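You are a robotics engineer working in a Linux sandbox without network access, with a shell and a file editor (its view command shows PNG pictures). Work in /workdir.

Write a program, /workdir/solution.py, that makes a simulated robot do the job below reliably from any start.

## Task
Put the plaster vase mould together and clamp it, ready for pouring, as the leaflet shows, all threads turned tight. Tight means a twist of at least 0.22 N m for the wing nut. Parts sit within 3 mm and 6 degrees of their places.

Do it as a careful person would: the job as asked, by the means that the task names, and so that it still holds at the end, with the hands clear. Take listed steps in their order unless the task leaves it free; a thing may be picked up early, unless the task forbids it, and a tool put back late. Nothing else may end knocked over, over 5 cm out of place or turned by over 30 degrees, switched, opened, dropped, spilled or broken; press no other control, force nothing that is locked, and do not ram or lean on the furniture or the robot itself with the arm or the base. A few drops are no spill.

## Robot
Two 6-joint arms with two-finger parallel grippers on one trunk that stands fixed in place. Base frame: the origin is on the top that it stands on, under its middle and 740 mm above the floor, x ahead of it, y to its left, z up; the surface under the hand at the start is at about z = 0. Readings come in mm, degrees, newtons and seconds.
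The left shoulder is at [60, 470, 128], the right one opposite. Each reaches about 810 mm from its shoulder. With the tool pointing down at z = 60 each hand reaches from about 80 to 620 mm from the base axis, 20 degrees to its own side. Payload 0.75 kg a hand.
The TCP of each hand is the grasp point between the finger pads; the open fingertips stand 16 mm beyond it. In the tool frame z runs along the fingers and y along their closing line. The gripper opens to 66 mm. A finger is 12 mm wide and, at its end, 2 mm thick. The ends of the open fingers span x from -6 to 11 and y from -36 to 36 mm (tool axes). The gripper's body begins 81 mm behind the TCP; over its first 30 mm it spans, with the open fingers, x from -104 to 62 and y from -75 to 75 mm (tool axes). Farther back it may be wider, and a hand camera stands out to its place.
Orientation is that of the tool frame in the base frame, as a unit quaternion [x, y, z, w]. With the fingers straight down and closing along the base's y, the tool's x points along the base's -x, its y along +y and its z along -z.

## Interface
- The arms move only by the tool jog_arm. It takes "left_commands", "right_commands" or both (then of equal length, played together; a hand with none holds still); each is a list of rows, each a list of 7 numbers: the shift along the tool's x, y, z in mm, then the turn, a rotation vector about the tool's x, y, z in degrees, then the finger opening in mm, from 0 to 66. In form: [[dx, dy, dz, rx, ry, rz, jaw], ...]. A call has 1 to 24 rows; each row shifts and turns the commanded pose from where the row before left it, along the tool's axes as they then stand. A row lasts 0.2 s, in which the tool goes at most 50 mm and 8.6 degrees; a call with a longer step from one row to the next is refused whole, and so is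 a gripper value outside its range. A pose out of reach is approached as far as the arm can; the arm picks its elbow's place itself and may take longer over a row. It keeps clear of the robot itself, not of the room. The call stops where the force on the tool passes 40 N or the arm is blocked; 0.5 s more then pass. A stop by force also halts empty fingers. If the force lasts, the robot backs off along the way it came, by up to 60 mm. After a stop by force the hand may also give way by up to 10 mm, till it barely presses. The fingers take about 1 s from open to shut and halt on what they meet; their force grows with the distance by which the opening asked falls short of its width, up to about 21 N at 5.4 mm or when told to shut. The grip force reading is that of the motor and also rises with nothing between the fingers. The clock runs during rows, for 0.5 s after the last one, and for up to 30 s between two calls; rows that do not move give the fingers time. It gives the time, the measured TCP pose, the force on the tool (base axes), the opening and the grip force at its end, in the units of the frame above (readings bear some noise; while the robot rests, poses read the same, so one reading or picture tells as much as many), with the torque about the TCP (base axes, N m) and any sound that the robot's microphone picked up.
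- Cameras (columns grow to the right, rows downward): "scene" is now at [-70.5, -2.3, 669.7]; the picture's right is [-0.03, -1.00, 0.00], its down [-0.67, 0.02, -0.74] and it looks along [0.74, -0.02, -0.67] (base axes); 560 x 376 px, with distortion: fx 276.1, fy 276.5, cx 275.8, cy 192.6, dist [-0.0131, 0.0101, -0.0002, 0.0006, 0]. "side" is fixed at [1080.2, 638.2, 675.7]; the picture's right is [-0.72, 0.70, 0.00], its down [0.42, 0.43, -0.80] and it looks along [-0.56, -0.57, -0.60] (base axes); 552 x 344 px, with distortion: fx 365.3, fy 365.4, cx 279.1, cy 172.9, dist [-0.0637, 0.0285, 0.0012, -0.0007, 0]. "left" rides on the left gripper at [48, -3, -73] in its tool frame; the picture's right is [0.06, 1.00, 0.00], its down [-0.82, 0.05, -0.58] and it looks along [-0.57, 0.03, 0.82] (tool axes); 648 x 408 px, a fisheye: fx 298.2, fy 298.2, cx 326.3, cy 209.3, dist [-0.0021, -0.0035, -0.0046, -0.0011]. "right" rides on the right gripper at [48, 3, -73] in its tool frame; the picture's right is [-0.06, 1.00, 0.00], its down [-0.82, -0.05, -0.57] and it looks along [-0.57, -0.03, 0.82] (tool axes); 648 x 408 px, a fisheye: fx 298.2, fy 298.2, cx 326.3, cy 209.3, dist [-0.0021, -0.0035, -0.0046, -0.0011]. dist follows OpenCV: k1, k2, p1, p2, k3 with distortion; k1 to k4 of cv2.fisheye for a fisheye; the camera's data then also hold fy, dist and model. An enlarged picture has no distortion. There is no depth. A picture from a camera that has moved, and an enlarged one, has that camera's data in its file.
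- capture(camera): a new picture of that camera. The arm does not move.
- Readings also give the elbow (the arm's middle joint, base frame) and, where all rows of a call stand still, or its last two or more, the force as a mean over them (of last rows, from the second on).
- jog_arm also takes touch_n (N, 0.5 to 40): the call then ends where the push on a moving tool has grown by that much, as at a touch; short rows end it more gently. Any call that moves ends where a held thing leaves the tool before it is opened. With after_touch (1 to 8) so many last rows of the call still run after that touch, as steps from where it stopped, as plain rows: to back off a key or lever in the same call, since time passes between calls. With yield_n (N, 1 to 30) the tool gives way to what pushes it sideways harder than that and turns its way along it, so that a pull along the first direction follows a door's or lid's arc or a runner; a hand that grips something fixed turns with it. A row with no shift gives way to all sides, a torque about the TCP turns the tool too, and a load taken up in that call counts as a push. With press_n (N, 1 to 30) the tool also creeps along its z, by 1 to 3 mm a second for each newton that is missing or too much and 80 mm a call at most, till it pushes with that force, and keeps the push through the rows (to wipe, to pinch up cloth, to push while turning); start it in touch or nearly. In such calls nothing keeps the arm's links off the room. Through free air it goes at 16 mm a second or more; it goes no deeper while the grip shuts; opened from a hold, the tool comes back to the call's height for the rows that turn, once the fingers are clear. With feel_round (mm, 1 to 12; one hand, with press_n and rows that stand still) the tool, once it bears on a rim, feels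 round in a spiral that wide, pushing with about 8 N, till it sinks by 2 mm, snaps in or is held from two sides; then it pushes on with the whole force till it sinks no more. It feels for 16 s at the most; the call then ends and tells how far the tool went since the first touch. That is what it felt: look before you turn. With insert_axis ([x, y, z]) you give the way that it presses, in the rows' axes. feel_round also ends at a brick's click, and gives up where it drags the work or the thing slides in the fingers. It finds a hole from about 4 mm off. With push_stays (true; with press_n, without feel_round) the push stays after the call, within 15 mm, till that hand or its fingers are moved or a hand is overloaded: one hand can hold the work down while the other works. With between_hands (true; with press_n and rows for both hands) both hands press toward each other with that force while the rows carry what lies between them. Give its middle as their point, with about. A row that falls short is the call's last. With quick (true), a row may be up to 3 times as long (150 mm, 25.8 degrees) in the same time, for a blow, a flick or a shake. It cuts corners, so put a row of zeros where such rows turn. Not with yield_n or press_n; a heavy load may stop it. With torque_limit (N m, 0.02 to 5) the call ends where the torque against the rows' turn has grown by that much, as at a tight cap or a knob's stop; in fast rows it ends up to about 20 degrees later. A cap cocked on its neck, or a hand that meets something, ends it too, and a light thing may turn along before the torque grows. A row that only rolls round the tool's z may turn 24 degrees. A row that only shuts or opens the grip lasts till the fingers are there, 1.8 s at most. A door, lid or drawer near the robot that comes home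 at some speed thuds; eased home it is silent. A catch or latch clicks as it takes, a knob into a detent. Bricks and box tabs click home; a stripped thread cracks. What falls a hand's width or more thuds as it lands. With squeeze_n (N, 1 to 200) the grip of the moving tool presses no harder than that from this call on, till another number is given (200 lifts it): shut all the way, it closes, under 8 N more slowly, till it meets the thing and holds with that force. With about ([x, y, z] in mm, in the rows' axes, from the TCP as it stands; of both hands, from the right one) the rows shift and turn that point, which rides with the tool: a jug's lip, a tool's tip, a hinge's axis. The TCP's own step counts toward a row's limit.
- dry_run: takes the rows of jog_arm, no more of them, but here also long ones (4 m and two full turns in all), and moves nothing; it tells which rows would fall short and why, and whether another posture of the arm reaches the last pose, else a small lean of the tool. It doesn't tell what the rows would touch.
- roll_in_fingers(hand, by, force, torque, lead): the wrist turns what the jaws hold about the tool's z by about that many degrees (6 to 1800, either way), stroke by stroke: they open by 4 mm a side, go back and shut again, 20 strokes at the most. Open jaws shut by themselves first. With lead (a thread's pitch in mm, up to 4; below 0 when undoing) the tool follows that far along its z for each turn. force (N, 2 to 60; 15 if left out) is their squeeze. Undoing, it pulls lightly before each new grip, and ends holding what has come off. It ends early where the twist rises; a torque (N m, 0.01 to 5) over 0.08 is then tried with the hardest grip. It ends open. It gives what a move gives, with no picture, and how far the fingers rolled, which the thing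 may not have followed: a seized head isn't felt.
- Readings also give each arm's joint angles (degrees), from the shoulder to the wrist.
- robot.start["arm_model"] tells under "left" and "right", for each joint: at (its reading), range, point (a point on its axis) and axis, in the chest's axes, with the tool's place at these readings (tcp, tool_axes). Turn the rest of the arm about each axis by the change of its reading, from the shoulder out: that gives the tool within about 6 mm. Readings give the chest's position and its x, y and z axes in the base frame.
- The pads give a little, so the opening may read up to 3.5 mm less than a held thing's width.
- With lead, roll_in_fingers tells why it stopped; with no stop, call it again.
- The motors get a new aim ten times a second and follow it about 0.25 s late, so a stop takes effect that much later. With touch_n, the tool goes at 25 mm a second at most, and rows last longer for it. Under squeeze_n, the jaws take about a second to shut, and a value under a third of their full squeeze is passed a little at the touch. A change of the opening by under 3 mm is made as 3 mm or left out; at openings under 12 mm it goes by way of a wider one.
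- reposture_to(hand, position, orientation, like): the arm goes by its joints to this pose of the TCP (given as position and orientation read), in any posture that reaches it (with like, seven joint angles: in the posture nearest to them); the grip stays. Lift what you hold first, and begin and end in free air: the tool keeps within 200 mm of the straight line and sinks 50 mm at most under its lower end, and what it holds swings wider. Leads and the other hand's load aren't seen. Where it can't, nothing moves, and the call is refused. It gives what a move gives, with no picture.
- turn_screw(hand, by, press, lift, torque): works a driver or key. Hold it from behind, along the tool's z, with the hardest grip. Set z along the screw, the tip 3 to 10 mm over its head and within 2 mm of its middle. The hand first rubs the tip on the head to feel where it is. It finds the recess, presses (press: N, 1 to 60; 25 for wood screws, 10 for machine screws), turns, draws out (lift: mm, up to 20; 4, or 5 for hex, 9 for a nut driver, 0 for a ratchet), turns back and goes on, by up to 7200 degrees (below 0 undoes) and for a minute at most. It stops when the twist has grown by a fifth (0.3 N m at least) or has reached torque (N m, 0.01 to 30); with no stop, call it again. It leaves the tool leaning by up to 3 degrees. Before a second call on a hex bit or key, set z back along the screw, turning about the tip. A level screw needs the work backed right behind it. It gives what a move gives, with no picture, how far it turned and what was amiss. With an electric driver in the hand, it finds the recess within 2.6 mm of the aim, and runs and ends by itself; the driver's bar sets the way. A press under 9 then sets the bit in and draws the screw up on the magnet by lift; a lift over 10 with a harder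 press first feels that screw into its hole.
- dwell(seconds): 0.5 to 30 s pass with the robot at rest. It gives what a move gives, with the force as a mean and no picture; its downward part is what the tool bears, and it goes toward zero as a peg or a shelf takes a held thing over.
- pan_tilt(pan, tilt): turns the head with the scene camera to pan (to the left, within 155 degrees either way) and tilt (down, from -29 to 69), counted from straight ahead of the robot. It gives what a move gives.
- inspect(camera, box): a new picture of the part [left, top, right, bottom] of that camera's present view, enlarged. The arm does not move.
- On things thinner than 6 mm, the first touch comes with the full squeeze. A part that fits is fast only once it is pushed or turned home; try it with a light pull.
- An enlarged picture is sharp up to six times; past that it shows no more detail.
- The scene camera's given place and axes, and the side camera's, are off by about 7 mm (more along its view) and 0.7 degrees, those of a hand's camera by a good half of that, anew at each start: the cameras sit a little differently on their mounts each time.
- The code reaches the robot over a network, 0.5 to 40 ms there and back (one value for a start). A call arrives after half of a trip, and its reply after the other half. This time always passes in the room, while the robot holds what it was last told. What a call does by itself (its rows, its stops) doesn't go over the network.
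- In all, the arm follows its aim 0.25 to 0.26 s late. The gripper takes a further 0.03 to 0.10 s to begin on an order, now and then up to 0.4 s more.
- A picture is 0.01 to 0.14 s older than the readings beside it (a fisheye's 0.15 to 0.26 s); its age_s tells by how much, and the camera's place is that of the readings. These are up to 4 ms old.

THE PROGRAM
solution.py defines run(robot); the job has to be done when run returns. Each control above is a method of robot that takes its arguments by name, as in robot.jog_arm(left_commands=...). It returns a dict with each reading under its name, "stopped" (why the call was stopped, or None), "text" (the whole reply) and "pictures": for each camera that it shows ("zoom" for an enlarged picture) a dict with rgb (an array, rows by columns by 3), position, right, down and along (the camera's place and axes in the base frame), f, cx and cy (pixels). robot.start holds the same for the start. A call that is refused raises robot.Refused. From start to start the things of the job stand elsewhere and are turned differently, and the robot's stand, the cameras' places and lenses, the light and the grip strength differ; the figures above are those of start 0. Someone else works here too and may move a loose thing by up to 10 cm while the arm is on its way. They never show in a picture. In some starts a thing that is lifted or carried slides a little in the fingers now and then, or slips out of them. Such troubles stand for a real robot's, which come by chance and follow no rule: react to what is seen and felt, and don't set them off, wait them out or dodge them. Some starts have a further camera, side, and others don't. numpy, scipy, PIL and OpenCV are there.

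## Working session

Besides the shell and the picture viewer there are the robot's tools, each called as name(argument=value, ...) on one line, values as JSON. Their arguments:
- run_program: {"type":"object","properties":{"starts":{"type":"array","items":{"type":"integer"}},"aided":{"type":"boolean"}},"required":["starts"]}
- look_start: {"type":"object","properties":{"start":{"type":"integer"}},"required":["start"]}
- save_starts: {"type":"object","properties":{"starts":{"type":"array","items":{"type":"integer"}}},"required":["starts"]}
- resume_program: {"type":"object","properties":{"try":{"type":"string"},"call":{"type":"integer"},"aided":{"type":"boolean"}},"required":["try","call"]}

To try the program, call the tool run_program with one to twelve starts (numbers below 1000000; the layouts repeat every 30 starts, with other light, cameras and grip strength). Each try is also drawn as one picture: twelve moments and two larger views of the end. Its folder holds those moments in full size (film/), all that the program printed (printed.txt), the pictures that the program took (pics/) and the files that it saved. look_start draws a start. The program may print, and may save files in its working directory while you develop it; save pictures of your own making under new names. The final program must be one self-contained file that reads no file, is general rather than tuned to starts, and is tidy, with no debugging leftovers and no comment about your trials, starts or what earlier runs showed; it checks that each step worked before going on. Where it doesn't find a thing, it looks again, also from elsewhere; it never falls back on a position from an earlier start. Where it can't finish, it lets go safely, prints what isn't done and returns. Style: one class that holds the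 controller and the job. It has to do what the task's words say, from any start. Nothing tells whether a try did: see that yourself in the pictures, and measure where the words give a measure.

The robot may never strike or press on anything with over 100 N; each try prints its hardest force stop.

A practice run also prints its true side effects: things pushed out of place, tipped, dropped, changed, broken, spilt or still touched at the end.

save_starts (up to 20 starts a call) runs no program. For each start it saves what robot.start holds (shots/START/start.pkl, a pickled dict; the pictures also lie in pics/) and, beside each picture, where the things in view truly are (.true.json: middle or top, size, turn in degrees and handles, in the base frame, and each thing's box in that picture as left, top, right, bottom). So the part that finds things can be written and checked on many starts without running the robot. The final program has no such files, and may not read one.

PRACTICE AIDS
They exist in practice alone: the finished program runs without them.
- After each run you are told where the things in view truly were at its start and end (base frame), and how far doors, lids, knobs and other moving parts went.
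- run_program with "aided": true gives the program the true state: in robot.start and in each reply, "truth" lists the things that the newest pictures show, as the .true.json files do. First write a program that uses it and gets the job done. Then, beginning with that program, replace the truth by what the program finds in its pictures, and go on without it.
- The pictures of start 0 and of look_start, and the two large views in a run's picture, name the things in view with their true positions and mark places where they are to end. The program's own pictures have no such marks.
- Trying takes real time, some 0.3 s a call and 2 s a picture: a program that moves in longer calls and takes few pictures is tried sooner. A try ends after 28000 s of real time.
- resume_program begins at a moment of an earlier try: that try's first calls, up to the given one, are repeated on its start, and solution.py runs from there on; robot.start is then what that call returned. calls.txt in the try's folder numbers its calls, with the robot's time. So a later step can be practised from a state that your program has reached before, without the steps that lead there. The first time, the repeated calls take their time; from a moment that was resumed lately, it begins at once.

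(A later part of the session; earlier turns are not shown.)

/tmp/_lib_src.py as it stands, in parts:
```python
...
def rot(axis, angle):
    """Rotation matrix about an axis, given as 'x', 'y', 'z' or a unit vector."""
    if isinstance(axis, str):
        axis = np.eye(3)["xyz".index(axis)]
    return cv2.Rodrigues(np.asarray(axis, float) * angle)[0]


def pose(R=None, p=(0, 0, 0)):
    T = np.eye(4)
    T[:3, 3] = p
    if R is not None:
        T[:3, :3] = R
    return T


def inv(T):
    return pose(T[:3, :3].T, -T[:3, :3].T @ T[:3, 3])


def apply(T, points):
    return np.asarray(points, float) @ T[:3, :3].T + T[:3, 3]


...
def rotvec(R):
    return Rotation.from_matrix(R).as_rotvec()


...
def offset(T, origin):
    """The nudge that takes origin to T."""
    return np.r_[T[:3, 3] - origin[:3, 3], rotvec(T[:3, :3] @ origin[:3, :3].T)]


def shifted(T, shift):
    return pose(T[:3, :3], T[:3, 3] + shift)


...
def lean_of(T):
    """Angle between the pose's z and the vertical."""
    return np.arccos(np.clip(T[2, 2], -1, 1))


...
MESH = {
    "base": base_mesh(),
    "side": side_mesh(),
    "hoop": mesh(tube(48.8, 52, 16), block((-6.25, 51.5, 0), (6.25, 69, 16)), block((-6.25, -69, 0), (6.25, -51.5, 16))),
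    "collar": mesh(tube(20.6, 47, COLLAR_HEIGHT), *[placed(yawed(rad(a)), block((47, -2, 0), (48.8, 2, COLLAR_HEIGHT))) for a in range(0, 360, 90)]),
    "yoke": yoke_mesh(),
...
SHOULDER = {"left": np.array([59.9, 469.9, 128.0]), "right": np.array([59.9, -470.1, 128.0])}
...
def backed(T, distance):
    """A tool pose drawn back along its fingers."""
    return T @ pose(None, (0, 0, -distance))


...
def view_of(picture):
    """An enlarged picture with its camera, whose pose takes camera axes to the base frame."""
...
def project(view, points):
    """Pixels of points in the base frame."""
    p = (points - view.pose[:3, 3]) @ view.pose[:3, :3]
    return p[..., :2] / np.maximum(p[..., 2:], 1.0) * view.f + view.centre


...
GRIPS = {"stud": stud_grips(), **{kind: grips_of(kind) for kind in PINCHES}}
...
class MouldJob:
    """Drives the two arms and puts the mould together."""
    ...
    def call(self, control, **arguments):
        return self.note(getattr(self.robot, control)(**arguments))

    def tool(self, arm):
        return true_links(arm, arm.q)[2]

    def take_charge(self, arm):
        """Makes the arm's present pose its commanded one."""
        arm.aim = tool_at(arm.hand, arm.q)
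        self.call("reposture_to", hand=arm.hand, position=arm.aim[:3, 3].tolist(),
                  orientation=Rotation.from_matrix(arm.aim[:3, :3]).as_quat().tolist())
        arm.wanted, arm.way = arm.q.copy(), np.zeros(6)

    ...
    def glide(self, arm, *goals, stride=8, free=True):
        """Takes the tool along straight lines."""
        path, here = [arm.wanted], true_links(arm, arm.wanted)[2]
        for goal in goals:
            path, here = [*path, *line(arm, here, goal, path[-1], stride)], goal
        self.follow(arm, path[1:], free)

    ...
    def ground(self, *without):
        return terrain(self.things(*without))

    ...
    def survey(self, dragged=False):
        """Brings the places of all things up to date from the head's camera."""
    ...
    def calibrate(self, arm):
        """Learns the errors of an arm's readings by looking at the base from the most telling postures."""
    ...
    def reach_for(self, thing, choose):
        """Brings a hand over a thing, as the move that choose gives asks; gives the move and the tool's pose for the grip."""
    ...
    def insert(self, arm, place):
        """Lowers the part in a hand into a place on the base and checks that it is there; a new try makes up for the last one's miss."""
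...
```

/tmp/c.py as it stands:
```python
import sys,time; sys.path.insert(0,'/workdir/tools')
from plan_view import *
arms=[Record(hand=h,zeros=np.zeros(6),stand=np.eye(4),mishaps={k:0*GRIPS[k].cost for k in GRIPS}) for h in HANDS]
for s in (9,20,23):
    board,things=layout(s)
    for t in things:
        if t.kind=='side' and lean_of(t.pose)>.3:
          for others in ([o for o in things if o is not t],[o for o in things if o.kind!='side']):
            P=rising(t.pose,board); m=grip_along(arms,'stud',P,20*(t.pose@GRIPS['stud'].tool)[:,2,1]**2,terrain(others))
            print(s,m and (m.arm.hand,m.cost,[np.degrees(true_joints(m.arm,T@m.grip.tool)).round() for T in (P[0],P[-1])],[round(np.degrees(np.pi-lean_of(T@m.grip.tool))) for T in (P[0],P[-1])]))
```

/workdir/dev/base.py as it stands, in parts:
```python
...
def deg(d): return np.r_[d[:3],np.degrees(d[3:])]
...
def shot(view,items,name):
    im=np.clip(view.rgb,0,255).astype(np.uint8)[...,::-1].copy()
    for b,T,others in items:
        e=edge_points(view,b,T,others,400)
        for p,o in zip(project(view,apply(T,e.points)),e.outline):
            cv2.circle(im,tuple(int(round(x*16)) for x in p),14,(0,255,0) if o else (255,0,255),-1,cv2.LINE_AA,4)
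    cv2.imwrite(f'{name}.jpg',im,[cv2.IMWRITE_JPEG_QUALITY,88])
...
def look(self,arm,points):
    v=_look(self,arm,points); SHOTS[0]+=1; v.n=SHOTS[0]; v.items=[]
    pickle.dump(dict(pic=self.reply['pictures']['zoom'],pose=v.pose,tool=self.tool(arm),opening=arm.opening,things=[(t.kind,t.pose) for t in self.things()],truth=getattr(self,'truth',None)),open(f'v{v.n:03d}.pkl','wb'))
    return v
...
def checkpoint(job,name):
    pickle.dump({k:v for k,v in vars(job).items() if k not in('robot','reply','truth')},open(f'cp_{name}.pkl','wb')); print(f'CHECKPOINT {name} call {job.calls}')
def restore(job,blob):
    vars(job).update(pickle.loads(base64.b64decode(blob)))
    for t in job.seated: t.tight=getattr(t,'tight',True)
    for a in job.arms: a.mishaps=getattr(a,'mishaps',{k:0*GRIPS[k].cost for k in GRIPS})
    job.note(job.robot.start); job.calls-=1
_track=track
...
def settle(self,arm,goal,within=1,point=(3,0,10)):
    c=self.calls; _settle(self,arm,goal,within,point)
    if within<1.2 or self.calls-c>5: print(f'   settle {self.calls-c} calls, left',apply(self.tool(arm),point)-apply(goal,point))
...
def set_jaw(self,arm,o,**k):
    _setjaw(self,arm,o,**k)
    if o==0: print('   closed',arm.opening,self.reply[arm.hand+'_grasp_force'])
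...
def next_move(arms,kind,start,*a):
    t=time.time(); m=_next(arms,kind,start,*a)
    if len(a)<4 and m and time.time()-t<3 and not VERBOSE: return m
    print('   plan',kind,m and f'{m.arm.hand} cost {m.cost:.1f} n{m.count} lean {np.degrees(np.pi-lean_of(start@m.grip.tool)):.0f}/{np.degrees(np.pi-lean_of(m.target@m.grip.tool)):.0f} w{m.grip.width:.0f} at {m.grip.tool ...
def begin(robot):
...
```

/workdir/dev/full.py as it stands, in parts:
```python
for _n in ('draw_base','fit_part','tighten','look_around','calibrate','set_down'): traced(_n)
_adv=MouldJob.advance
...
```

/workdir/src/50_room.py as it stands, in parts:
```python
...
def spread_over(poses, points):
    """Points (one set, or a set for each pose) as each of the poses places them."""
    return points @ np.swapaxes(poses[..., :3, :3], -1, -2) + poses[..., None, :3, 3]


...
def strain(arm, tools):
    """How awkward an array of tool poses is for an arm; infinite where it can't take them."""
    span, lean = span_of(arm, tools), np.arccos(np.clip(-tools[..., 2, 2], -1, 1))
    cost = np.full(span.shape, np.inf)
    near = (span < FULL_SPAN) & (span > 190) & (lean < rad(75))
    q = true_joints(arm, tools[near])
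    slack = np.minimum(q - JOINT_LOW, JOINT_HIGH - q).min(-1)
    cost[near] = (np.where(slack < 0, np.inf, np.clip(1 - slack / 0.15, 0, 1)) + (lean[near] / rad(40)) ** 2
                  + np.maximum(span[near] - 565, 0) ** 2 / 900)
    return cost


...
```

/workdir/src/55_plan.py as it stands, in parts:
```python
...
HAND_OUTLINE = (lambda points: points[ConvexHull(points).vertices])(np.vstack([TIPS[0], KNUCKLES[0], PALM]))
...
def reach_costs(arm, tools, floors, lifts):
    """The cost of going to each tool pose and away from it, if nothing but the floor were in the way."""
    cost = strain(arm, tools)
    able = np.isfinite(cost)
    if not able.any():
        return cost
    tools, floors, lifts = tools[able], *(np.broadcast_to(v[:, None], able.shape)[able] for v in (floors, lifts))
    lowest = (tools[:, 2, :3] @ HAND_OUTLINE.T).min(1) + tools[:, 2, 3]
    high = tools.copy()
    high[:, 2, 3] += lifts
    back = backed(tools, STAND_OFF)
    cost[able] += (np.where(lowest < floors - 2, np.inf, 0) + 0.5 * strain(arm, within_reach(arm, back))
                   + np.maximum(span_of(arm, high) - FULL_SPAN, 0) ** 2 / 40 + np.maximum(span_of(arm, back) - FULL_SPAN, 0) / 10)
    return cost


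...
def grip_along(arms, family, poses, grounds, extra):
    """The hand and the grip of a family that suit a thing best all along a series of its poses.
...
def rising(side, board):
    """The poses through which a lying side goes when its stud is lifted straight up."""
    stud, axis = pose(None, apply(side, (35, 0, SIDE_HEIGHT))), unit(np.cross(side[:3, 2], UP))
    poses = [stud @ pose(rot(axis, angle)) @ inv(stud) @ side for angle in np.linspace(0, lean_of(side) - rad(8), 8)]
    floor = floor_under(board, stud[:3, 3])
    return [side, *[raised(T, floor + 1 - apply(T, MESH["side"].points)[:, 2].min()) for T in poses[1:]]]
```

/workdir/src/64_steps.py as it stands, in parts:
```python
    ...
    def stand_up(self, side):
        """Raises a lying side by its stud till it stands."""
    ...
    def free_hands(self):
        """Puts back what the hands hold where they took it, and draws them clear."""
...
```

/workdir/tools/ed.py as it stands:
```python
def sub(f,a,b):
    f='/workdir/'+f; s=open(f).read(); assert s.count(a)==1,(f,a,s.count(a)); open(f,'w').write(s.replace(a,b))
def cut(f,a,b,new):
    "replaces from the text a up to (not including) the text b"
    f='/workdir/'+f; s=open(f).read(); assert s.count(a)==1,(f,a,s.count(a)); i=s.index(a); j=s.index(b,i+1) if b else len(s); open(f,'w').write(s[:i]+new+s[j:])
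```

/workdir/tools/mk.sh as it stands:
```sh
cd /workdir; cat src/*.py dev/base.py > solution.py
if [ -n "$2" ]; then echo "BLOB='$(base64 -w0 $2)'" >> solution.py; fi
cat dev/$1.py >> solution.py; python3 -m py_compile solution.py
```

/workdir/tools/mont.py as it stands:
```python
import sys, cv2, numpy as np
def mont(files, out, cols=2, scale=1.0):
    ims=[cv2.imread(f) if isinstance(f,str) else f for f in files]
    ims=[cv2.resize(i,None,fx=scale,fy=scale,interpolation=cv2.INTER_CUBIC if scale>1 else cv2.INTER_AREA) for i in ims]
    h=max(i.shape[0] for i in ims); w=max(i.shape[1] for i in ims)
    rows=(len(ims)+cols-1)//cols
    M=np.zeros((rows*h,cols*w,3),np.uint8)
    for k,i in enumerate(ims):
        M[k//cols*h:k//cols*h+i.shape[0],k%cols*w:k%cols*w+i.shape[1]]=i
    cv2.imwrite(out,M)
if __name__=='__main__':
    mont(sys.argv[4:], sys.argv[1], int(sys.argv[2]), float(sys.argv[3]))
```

View /workdir/view/a.png

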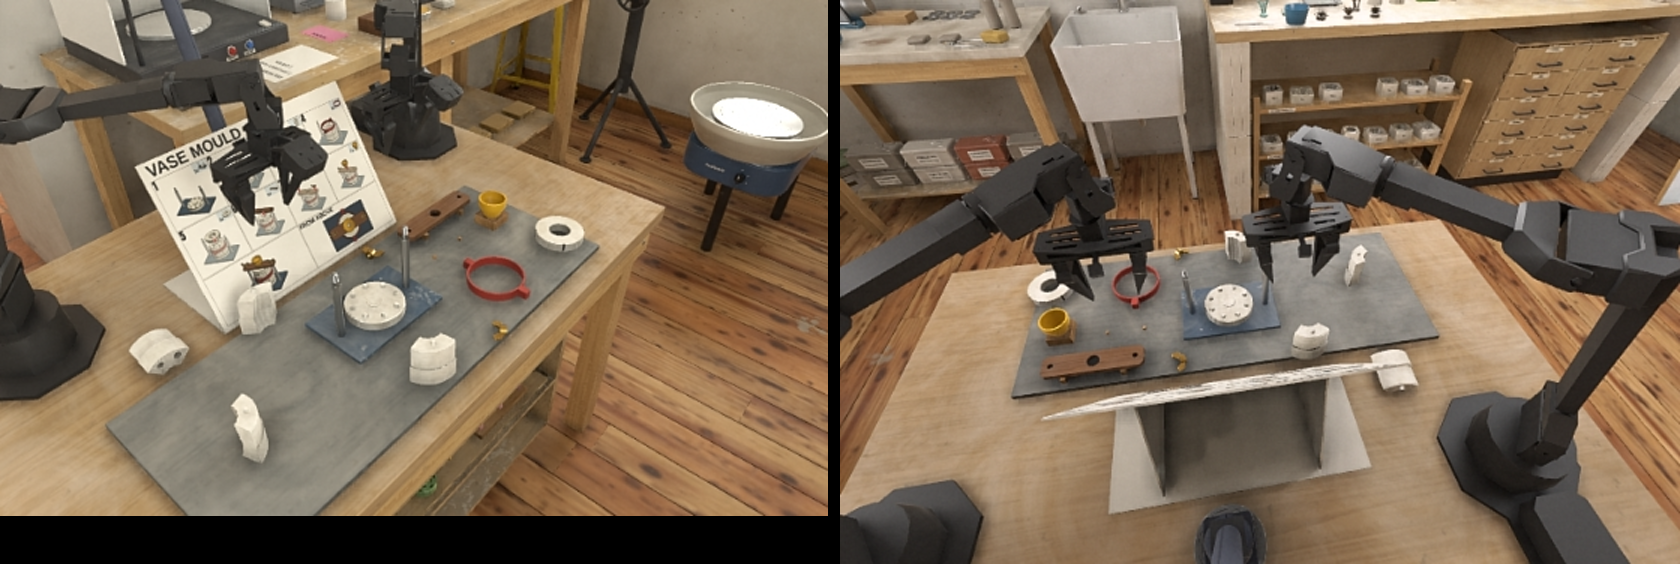

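```bash
cd /workdir && python3 - <<'E'
import sys; sys.path.insert(0,'tools')
from ed import *
P='src/55_plan.py'; R='src/50_room.py'
sub(R,"(span > 190)","(span > 165)")
sub(P,'''    lowest = (tools[:, 2, :3] @ HAND_OUTLINE.T).min(1) + tools[:, 2, 3]
''','''    blocked = (tools[:, 2, :3] @ HAND_OUTLINE.T).min(1) + tools[:, 2, 3] < floors - 2
    close = norm(tools[:, :2, 3] - SHOULDER[arm.hand][:2], axis=1) < 330
    blocked[close] |= norm(spread_over(tools[close], HAND_OUTLINE)[..., :2] - SHOULDER[arm.hand][:2], axis=2).min(1) < 95
''')
sub(P,"np.where(lowest < floors - 2, np.inf, 0)","np.where(blocked, np.inf, 0)")
sub('dev/base.py',"for _n in ('draw_base',","for _n in ('stand_up','draw_base',")
sub('dev/base.py',"""lean {np.degrees(np.pi-lean_of(start@m.grip.tool)):.0f}/{np.degrees(np.pi-lean_of(m.target@m.grip.tool)):.0f} w{m.grip.width:.0f} at {m.grip.tool[:3,3]} to {m.target[:3,3]}'""","""lean {np.degrees(np.pi-lean_of(start@m.approach)):.0f}/{np.degrees(np.pi-lean_of(m.target@m.grip.tool)):.0f} s{np.degrees(norm(rotvec(m.approach[:3,:3].T@m.grip.tool[:3,:3]))):.0f} w{m.grip.width:.0f} at {m.grip.tool[:3,3].round()} from {start[:2,3].round()} t{np.degrees(lean_of(start)):.0f} r{np.degrees(np.arcsin(start[2,0])):.0f} to {m.target[:3,3].round()} t{np.degrees(lean_of(m.target)):.0f}'""")
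sub('dev/base.py',"""    for t in job.seated: t.tight=getattr(t,'tight',True)
    for a in job.arms: a.mishaps=getattr(a,'mishaps',{k:0*GRIPS[k].cost for k in GRIPS})
""","""    for t in job.seated: t.tight=getattr(t,'tight',True); t.missed=False
    for a in job.arms: a.mishaps={k:0*GRIPS[k].cost for k in GRIPS}
""")
E
sed -i "s/m=grip_along(arms,'stud',P,20\*(t.pose@GRIPS\['stud'\].tool)\[:,2,1\]\*\*2,terrain(others))/m=grip_along(arms,'stud',P,[terrain(others)]*8,20*(t.pose@GRIPS['stud'].tool)[:,2,1]**2)/" /tmp/c.py; python3 /tmp/c.py
cat > dev/t15.py <<'E'
def print(*a,**k):
    import builtins
    s=' '.join(map(str,a)); LOG.write(s+'\n'); LOG.flush()
    if s.startswith(('Trouble','RESULT')) or 'SOUND' in s or 'closed' in s: builtins.print(s[:150],flush=True)
LOG=open('log.txt','w')
def snap(job,name):
    for cam in ('side','scene'):
        if cam in job.lenses:
            if cam=='side' : continue
            v=view_of(job.call('capture',camera=cam)['pictures'][cam]); p=project(v,job.tool(job.arms[1])[:3,3])
            p=np.clip(p,(70,47),v.size-(70,47))
            cv2.imwrite(f'{name}.jpg',job.call('inspect',camera=cam,box=[int(p[0]-70),int(p[1]-47),int(p[0]+70),int(p[1]+47)])['pictures']['zoom']['rgb'][...,::-1])
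def run(robot):
    job=MouldJob(robot)
    if 'BLOB' in globals(): restore(job,BLOB)
    else:
        for arm in job.arms: job.take_charge(arm)
        job.survey(); job.calibrate(job.arms[1]); checkpoint(job,'cal')
    for k in range(3):
        lying=[t for t in job.loose if t.kind=='side' and lean_of(t.pose)>1]
        if not lying: break
        try: job.stand_up(lying[0])
        except Trouble as e: print('Trouble',e); job.free_hands()
        job.survey()
        print('RESULT',[(t.pose[:3,3].round(),round(np.degrees(lean_of(t.pose)))) for t in job.loose if t.kind=='side' and t.pose[0,3]<300])
E
sh tools/mk.sh t15
```

```text
9 ('right', np.float64(2.6514864085603937), [array([  60.,  -22.,  155.,  -18.,   42., -105.]), array([  21.,   21.,  119.,   23.,  106., -165.])], [13, 69])
9 ('right', np.float64(2.6514864085603937), [array([  60.,  -22.,  155.,  -18.,   42., -105.]), array([  21.,   21.,  119.,   23.,  106., -165.])], [13, 69])
20 ('right', np.float64(1.0216284217069609), [array([ 85.,  -5., 155., -55.,  52., -40.]), array([  24.,    4.,  124.,   23.,   88., -153.])], [40, 42])
20 ('right', np.float64(1.0216284217069609), [array([ 85.,  -5., 155., -55.,  52., -40.]), array([  24.,    4.,  124.,   23.,   88., -153.])], [40, 42])
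23 ('right', np.float64(2.020782990074456), [array([ 73.,  -3., 139., -33.,  44., 103.]), array([ 32.,  23., 108.,  33., 100.,  28.])], [22, 60])
23 ('right', np.float64(2.020782990074456), [array([ 73.,  -3., 139., -33.,  44., 103.]), array([ 32.,  23., 108.,  33., 100.,  28.])], [22, 60])Traceback (most recent call last):
  File "<stdin>", line 11, in <module>
  File "/workdir/tools/ed.py", line 2, in sub
    f='/workdir/'+f; s=open(f).read(); assert s.count(a)==1,(f,a,s.count(a)); open(f,'w').write(s.replace(a,b))
                                              ^^^^^^^^^^^^^
AssertionError: ('/workdir/dev/base.py', "for _n in ('draw_base',", 0)
```

run_program(starts=[9,20,23])

```text
start 9: the program ran to its end; ended at 102 s after 62 calls; force stops 0; side effects: none; picture: runs/042_start9/film.png
truly, at the start (base frame, mm): mould base middle [427.0, -49.0, 81.0], turned 90.0 degrees; plaster mould side middle [588.0, -90.0, 50.0], turned -35.0 degrees; plaster mould side middle [481.0, -345.0, 50.0], turned 61.0 degrees; plaster mould side middle [300.0, -191.0, 50.0], turned 179.0 degrees; plaster mould side middle [226.0, -340.0, 18.0], turned -1.0 degrees; mould hoop middle [533.0, 151.0, 20.0], turned 90.0 degrees; plaster mould collar middle [549.0, 340.0, 21.0], turned 131.0 degrees; wooden yoke middle [333.0, 221.0, 29.0], turned 90.0 degrees; slip funnel middle [418.0, 296.0, 41.0], turned 90.0 degrees; wing nut middle [614.0, 48.0, 21.0], turned -50.0 degrees; wing nut middle [315.0, 60.0, 21.0], turned -161.0 degrees; vase mould leaflet middle [170.0, -30.0, 133.0], turned 90.0 degrees; mould ware board middle [457.0, -49.0, 16.0], turned 90.0 degrees
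truly, at the end (base frame, mm): mould base middle [427.0, -49.0, 81.0], turned 90.0 degrees; plaster mould side middle [588.0, -90.0, 50.0], turned -35.0 degrees; plaster mould side middle [481.0, -345.0, 50.0], turned 61.0 degrees; plaster mould side middle [300.0, -191.0, 50.0], turned 179.0 degrees; plaster mould side middle [278.0, -337.0, 24.0], turned -48.0 degrees; mould hoop middle [533.0, 151.0, 20.0], turned 90.0 degrees; plaster mould collar middle [549.0, 340.0, 21.0], turned 131.0 degrees; wooden yoke middle [333.0, 221.0, 29.0], turned 90.0 degrees; slip funnel middle [418.0, 296.0, 41.0], turned 90.0 degrees; wing nut middle [612.0, 50.0, 20.0], turned -50.0 degrees; wing nut middle [312.0, 59.0, 20.0], turned -161.0 degrees
   closed 8.7 27.0
Trouble the right arm was stopped: stopped in row 24 (right hand): the held thing left the tool; the commanded pose is now the measured one
RESULT []

start 20: the program ran to its end; ended at 177 s after 118 calls; force stops 0; side effects: none; picture: runs/042_start20/film.png
truly, at the start (base frame, mm): mould base middle [402.0, -48.0, 81.0], turned -92.0 degrees; plaster mould side middle [427.0, -403.0, 50.0], turned -107.0 degrees; plaster mould side middle [430.0, -224.0, 50.0], turned 34.0 degrees; plaster mould side middle [589.0, -431.0, 50.0], turned -76.0 degrees; plaster mould side middle [249.0, -321.0, 18.0], turned -60.0 degrees; mould hoop middle [609.0, -36.0, 20.0], turned 171.0 degrees; plaster mould collar middle [594.0, 309.0, 21.0], turned 37.0 degrees; wooden yoke middle [337.0, 236.0, 29.0], turned 91.0 degrees; slip funnel middle [423.0, 373.0, 39.0], turned -95.0 degrees; wing nut middle [413.0, 147.0, 23.0], turned 91.0 degrees; wing nut middle [473.0, 171.0, 21.0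], turned 0.0 degrees; vase mould leaflet middle [181.0, 13.0, 133.0], turned 89.0 degrees; mould ware board middle [465.0, -32.0, 16.0], turned 91.0 degrees
truly, at the end (base frame, mm): mould base middle [402.0, -48.0, 81.0], turned -92.0 degrees; plaster mould side middle [427.0, -403.0, 50.0], turned -107.0 degrees; plaster mould side middle [430.0, -224.0, 50.0], turned 34.0 degrees; plaster mould side middle [590.0, -431.0, 50.0], turned -76.0 degrees; plaster mould side middle [263.0, -329.0, 18.0], turned -4.0 degrees; mould hoop middle [610.0, -36.0, 20.0], turned 171.0 degrees; plaster mould collar middle [594.0, 309.0, 21.0], turned 37.0 degrees; wooden yoke middle [337.0, 236.0, 29.0], turned 91.0 degrees; slip funnel middle [423.0, 373.0, 39.0], turned -95.0 degrees; wing nut middle [413.0, 147.0, 23.0], turned 91.0 degrees; wing nut middle [470.0, 171.0, 20.0], turned 0.0 degrees
   closed 0.0 19.7
Trouble the fingers have not closed on the thing
RESULT [(array([ 288., -330.,  -15.]), 90)]
   closed 0.0 17.4
Trouble the fingers have not closed on the thing
RESULT [(array([ 295., -331.,  -15.]), 90)]
   closed 0.0 19.6
Trouble the fingers have not closed on the thing
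RESULT []

start 23: the program ran to its end; ended at 176 s after 116 calls; force stops 0; side effects: none; picture: runs/042_start23/film.png
truly, at the start (base frame, mm): mould base middle [429.0, 38.0, 81.0], turned -154.0 degrees; plaster mould side middle [587.0, 45.0, 50.0], turned 2.0 degrees; plaster mould side middle [431.0, -175.0, 50.0], turned -42.0 degrees; plaster mould side middle [252.0, -247.0, 18.0], turned 21.0 degrees; plaster mould side middle [312.0, -154.0, 50.0], turned 2.0 degrees; mould hoop middle [589.0, 256.0, 20.0], turned 105.0 degrees; plaster mould collar middle [530.0, 389.0, 21.0], turned 91.0 degrees; wooden yoke middle [331.0, 319.0, 29.0], turned 91.0 degrees; slip funnel middle [415.0, 396.0, 41.0], turned 91.0 degrees; wing nut middle [553.0, 164.0, 21.0], turned 175.0 degrees; wing nut middle [526.0, 485.0, 10.0], turned -89.0 degrees; vase mould leaflet middle [163.0, 65.0, 133.0], turned 89.0 degrees; mould ware board middle [463.0, 53.0, 16.0], turned 91.0 degrees
truly, at the end (base frame, mm): mould base middle [429.0, 38.0, 81.0], turned -154.0 degrees; plaster mould side middle [587.0, 46.0, 50.0], turned 3.0 degrees; plaster mould side middle [432.0, -175.0, 50.0], turned -41.0 degrees; plaster mould side middle [266.0, -249.0, 18.0], turned -1.0 degrees; plaster mould side middle [313.0, -154.0, 50.0], turned 2.0 degrees; mould hoop middle [589.0, 256.0, 20.0], turned 105.0 degrees; plaster mould collar middle [530.0, 389.0, 21.0], turned 91.0 degrees; wooden yoke middle [331.0, 319.0, 29.0], turned 91.0 degrees; slip funnel middle [415.0, 396.0, 41.0], turned 91.0 degrees; wing nut middle [551.0, 165.0, 20.0], turned 175.0 degrees; wing nut middle [526.0, 485.0, 10.0], turned -89.0 degrees
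   closed 0.0 25.5
Trouble the fingers have not closed on the thing
RESULT [(array([ 300., -248.,  -15.]), 90), (array([ 275., -152.,   12.]), 0)]
   closed 0.0 24.1
Trouble the fingers have not closed on the thing
RESULT [(array([ 300., -246.,  -15.]), 90), (array([ 275., -152.,   12.]), 0)]
   closed 0.0 23.4
Trouble the fingers have not closed on the thing
RESULT [(array([ 275., -152.,   12.]), 0)]
```

```bash
cd /workdir && for r in 9 20 23; do awk '/CHECKPOINT cal/{f=1}f' runs/042_start$r/log.txt | sed 's/  */ /g' | cut -c1-120 | head -12; done; ls runs/042_start20/*.jpg | tail -8; python3 tools/mont.py view/a.png 3 0.7 runs/042_start9/v007.jpg runs/042_start20/v007.jpg runs/042_start23/v007.jpg runs/042_start9/v008.jpg runs/042_start20/v009.jpg runs/042_start23/v009.jpg
```

```text
CHECKPOINT cal call 37
 v6 side score 0.93 share 0.69 moved [1.2 0.5 0.1 0.3 0.1 0. ]
 closed 8.7 27.0
 STOPPED stopped in row 24 (right hand): the held thing left the tool; the commanded pose is now the measured one
Trouble the right arm was stopped: stopped in row 24 (right hand): the held thing left the tool; the commanded pose is n
RESULT []
CHECKPOINT cal call 35
 v6 side score 0.93 share 0.84 moved [-1. 0.9 0.9 0.1 0.5 0.1]
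 closed 0.0 19.7
Trouble the fingers have not closed on the thing
RESULT [(array([ 288., -330., -15.]), 90)]
 v7 side score 0.93 share 0.82 moved [ 5.6 -1. 0.9 -0. 0. 0.2]
 closed 0.0 17.4
Trouble the fingers have not closed on the thing
RESULT [(array([ 295., -331., -15.]), 90)]
 v8 side score 0.92 share 0.82 moved [ 5.3 -0.6 0.9 0. 0.1 0.6]
 closed 0.0 19.6
Trouble the fingers have not closed on the thing
CHECKPOINT cal call 35
 v6 side score 0.92 share 1.00 moved [-0.3 1.9 -0.1 0.5 0.3 -0.1]
 closed 0.0 25.5
Trouble the fingers have not closed on the thing
RESULT [(array([ 300., -248., -15.]), 90), (array([ 275., -152., 12.]), 0)]
 v7 side score 0.92 share 0.83 moved [ 0.4 1.6 -0.3 0.3 0.2 -0.1]
 closed 0.0 24.1
Trouble the fingers have not closed on the thing
RESULT [(array([ 300., -246., -15.]), 90), (array([ 275., -152., 12.]), 0)]
 v8 side score 0.92 share 0.83 moved [ 2. 0.3 -0.1 0. 0. 6.5]
 closed 0.0 23.4
Trouble the fingers have not closed on the thing
runs/042_start20/v001.jpg
runs/042_start20/v002.jpg
runs/042_start20/v003.jpg
runs/042_start20/v004.jpg
runs/042_start20/v005.jpg
runs/042_start20/v006.jpg
runs/042_start20/v007.jpg
runs/042_start20/v008.jpg[ WARN:0@0.008] global loadsave.cpp:275 findDecoder imread_('runs/042_start9/v007.jpg'): can't open/read file: check file path/integrity
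[ WARN:0@0.012] global loadsave.cpp:275 findDecoder imread_('runs/042_start9/v008.jpg'): can't open/read file: check file path/integrity
[ WARN:0@0.012] global loadsave.cpp:275 findDecoder imread_('runs/042_start20/v009.jpg'): can't open/read file: check file path/integrity
[ WARN:0@0.012] global loadsave.cpp:275 findDecoder imread_('runs/042_start23/v009.jpg'): can't open/read file: check file path/integrity
Traceback (most recent call last):
  File "/workdir/tools/mont.py", line 12, in <module>
    mont(sys.argv[4:], sys.argv[1], int(sys.argv[2]), float(sys.argv[3]))
    ~~~~^^^^^^^^^^^^^^^^^^^^^^^^^^^^^^^^^^^^^^^^^^^^^^^^^^^^^^^^^^^^^^^^^
  File "/workdir/tools/mont.py", line 4, in mont
    ims=[cv2.resize(i,None,fx=scale,fy=scale,interpolation=cv2.INTER_CUBIC if scale>1 else cv2.INTER_AREA) for i in ims]
         ~~~~~~~~~~^^^^^^^^^^^^^^^^^^^^^^^^^^^^^^^^^^^^^^^^^^^^^^^^^^^^^^^^^^^^^^^^^^^^^^^^^^^^^^^^^^^^^^^
cv2.error: OpenCV(4.12.0) /io/opencv/modules/imgproc/src/resize.cpp:4208: error: (-215:Assertion failed) !ssize.empty() in function 'resize'
```

```bash
cd /workdir && python3 tools/mont.py view/a.png 3 0.8 runs/042_start9/v006.jpg runs/042_start20/v006.jpg runs/042_start23/v006.jpg; ls runs/042_start9/film | tr '\n' ' '; tail -22 runs/042_start9/calls.txt | cut -c1-150 | head -14
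```

```text
00_0s.png 01_6s.png 02_12s.png 03_22s.png 04_30s.png 05_43s.png 06_52s.png 07_71s.png 08_76s.png 09_82s.png 10_99s.png 11_102s.png 41 74.8 s inspect
42 76.5 s jog_arm
43 77.6 s jog_arm
44 78.7 s jog_arm
45 79.8 s jog_arm
46 81.0 s jog_arm
47 81.9 s jog_arm
48 83.0 s jog_arm
49 89.0 s jog_arm
50 90.1 s jog_arm
51 91.6 s jog_arm
52 93.8 s jog_arm
53 99.2 s jog_arm
54 101.6 s jog_arm
```

View /workdir/view/a.png

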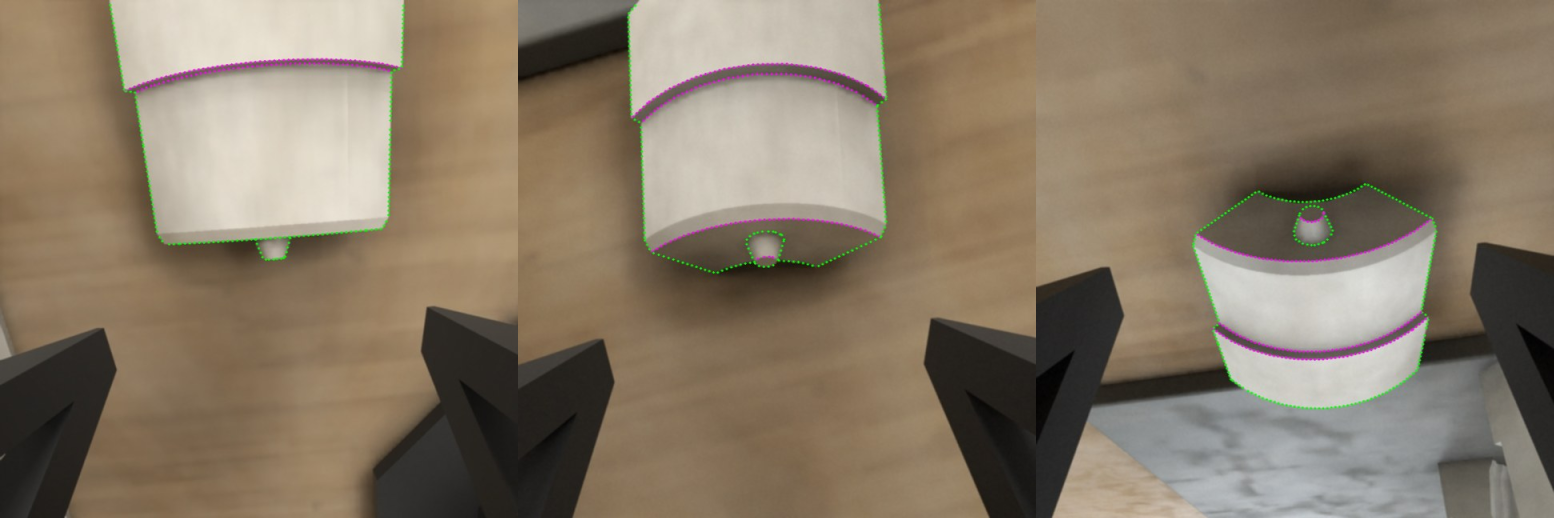

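```bash
cd /workdir && grep -n "traced(_n)" dev/base.py dev/full.py; python3 - <<'E'
import sys; sys.path.insert(0,'tools')
from ed import *
sub('dev/full.py',"for _n in ('draw_base',","for _n in ('stand_up','draw_base',") if "for _n in ('draw_base'," in open('dev/full.py').read() else None
sub('dev/base.py',"""lean {np.degrees(np.pi-lean_of(start@m.grip.tool)):.0f}/{np.degrees(np.pi-lean_of(m.target@m.grip.tool)):.0f} w{m.grip.width:.0f} at {m.grip.tool[:3,3]} to {m.target[:3,3]}'""","""lean {np.degrees(np.pi-lean_of(start@m.approach)):.0f}/{np.degrees(np.pi-lean_of(m.target@m.grip.tool)):.0f} s{np.degrees(norm(rotvec(m.approach[:3,:3].T@m.grip.tool[:3,:3]))):.0f} w{m.grip.width:.0f} at {m.grip.tool[:3,3].round()} from {start[:2,3].round()} t{np.degrees(lean_of(start)):.0f} r{np.degrees(np.arcsin(start[2,0])):.0f} to {m.target[:3,3].round()} t{np.degrees(lean_of(m.target)):.0f}'""")
sub('dev/base.py',"""    for t in job.seated: t.tight=getattr(t,'tight',True)
    for a in job.arms: a.mishaps=getattr(a,'mishaps',{k:0*GRIPS[k].cost for k in GRIPS})
""","""    for t in job.seated: t.tight=getattr(t,'tight',True); t.missed=False
    for a in job.arms: a.mishaps={k:0*GRIPS[k].cost for k in GRIPS}
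""")
E
cat > dev/t16.py <<'E'
def run(robot):
    job=MouldJob(robot); restore(job,BLOB); arm=job.arms[1]
    side=[t for t in job.loose if t.kind=='side' and lean_of(t.pose)>1][0]
    def choose():
        poses, askew = rising(side.pose, job.board), (side.pose @ GRIPS["stud"].tool)[:, 2, 1]
        return grip_along(job.arms, "stud", poses, [job.ground(side)] * len(poses), 20 * askew ** 2)
    move,goal=job.reach_for(side,choose); grip=move.grip
    def see(tag):
        job.call('dwell',seconds=.5); P=job.tool(arm)@inv(grip.tool); v=job.look(arm,apply(P,MESH['side'].points)); v.n=None; del v.n
        f=max((_track(v,MESH['side'],P@pose(None,(35,0,73))@pose(rot('y',rad(a)),(0,0,-z))@pose(None,(-35,0,-73)),(3,3,3,.1,.1,.1),[]) for a in (0,-8,8) for z in (0,4)),key=lambda f:f.score)
        shot(v,[(MESH['side'],f.pose,[])],'s'+tag); S=pose(None,(35,0,73))
        print(tag,'open',arm.opening,'score %.2f'%f.score,'stud off',deg(offset(inv(P@S)@f.pose@S,np.eye(4))),'tilt %.0f'%np.degrees(lean_of(f.pose)))
    arm.jaw=22.; job.settle(arm,backed(goal,20),2.5); job.settle(arm,goal,1.5); see('a')
    job.set_jaw(arm,0); see('b')
    poses=rising(side.pose,job.board); shift=(goal-poses[0]@grip.tool)[:3,3]
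    for k,T in enumerate(poses[1:]):
        try: job.glide(arm,shifted(T@grip.tool,shift),stride=4,free=False)
        except Trouble as e: print(str(e)[:80])
        see(f'c{k}')
        if arm.opening<2: break
E
sh tools/mk.sh t16 runs/042_start9/cp_cal.pkl
```

```text
dev/full.py:1:for _n in ('draw_base','fit_part','tighten','look_around','calibrate','set_down'): traced(_n)
```

resume_program(try="042_start9", call=37)

```text
start 9: the program ran to its end; ended at 102 s after 36 calls; force stops 0; side effects: mould side is still touched; picture: runs/043_start9/film.png
truly, at the start (base frame, mm): mould base middle [427.0, -49.0, 81.0], turned 90.0 degrees; plaster mould side middle [588.0, -90.0, 50.0], turned -35.0 degrees; plaster mould side middle [481.0, -345.0, 50.0], turned 61.0 degrees; plaster mould side middle [300.0, -191.0, 50.0], turned 179.0 degrees; plaster mould side middle [226.0, -340.0, 18.0], turned -1.0 degrees; mould hoop middle [533.0, 151.0, 20.0], turned 90.0 degrees; plaster mould collar middle [549.0, 340.0, 21.0], turned 131.0 degrees; wooden yoke middle [333.0, 221.0, 29.0], turned 90.0 degrees; slip funnel middle [418.0, 296.0, 41.0], turned 90.0 degrees; wing nut middle [614.0, 48.0, 21.0], turned -50.0 degrees; wing nut middle [315.0, 60.0, 21.0], turned -161.0 degrees; vase mould leaflet middle [170.0, -30.0, 133.0], turned 90.0 degrees; mould ware board middle [457.0, -49.0, 16.0], turned 90.0 degrees
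truly, at the end (base frame, mm): mould base middle [427.0, -49.0, 81.0], turned 90.0 degrees; plaster mould side middle [588.0, -90.0, 50.0], turned -35.0 degrees; plaster mould side middle [481.0, -345.0, 50.0], turned 61.0 degrees; plaster mould side middle [300.0, -191.0, 50.0], turned 179.0 degrees; plaster mould side middle [206.0, -338.0, 42.0], turned -1.0 degrees; mould hoop middle [533.0, 151.0, 20.0], turned 90.0 degrees; plaster mould collar middle [549.0, 340.0, 21.0], turned 131.0 degrees; wooden yoke middle [333.0, 221.0, 29.0], turned 90.0 degrees; slip funnel middle [418.0, 296.0, 41.0], turned 90.0 degrees; wing nut middle [614.0, 48.0, 21.0], turned -50.0 degrees; wing nut middle [315.0, 60.0, 21.0], turned -161.0 degrees; vase mould leaflet middle [170.0, -30.0, 133.0], turned 90.0 degrees; mould ware board middle [457.0, -49.0, 16.0], turned 90.0 degrees
   v1 side score 0.92 share 0.69 moved [ 1.1  0.7 -0.   0.4  0.1  0.1]
a open 21.7 score 0.93 stud off [ 0.1 -0.2 -1.5  0.4 -0.  -0.1] tilt 90
   closed 8.7 27.1
b open 8.7 score 0.94 stud off [ 0.5  0.  -1.7  0.6 -0.2 -0.1] tilt 90
c0 open 8.7 score 0.94 stud off [ 0.5 -0.1 -1.7  0.2  1.2  0.1] tilt 77
c1 open 8.7 score 0.94 stud off [ 0.5 -0.1 -1.7  0.2  1.   0.2] tilt 66
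c2 open 8.7 score 0.94 stud off [ 0.6 -0.1 -1.7  0.3  1.1  0.3] tilt 54
c3 open 8.7 score 0.92 stud off [ 0.6 -0.2 -1.7  0.3  0.2  0.4] tilt 43
c4 open 8.7 score 0.92 stud off [ 0.6 -0.1 -1.7  0.2 -0.8  0.7] tilt 32
c5 open 8.7 score 0.92 stud off [ 0.4 -0.2 -1.7  0.2 -3.8  0.9] tilt 24
c6 open 8.7 score 0.78 stud off [  0.3  -0.1  -1.8   0.5 -10.4   1.5] tilt 19
```

```bash
cd /workdir; wc -l src/*.py; ls dev tools; ls runs | tail -20; nproc; free -g
```

```text
    14 src/00_head.py
    77 src/10_geom.py
    61 src/20_mesh.py
   106 src/25_models.py
    94 src/30_arm.py
   210 src/40_vision.py
   167 src/45_find.py
   129 src/50_room.py
    86 src/52_grips.py
   244 src/55_plan.py
    53 src/57_calibration.py
   324 src/60_job.py
   239 src/62_handle.py
   123 src/64_steps.py
     4 src/70_run.py
  1931 total
dev:
base.py
cal_base.py
cal_base2.py
cal_finger.py
cal_parts.py
ex.py
full.py
g.py
kin.py
t1.py
t10.py
t11.py
t12.py
t13.py
t14.py
t15.py
t16.py
t2.py
t3.py
t4.py
t5.py
t6.py
t7.py
t8.py
t9.py
test_find.py
test_plan.py

tools:
ed.py
lay.py
lay2.py
lg.sh
lib.py
mk.sh
mkex.sh
mont.py
plan_view.py
plot.py
tf.sh
tp.sh
tr.sh
031_start7
032_start7
033_start7
034_start7
035_start7
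036_start7
037_start7
038_start7
039_start7
040_start7
041_start1
041_start13
041_start2
041_start22
041_start24
041_start6
042_start20
042_start23
042_start9
043_start9
2
               total        used        free      shared  buff/cache   available
Mem:               3           0           3           0           0           3
Swap:              0           0           0
```

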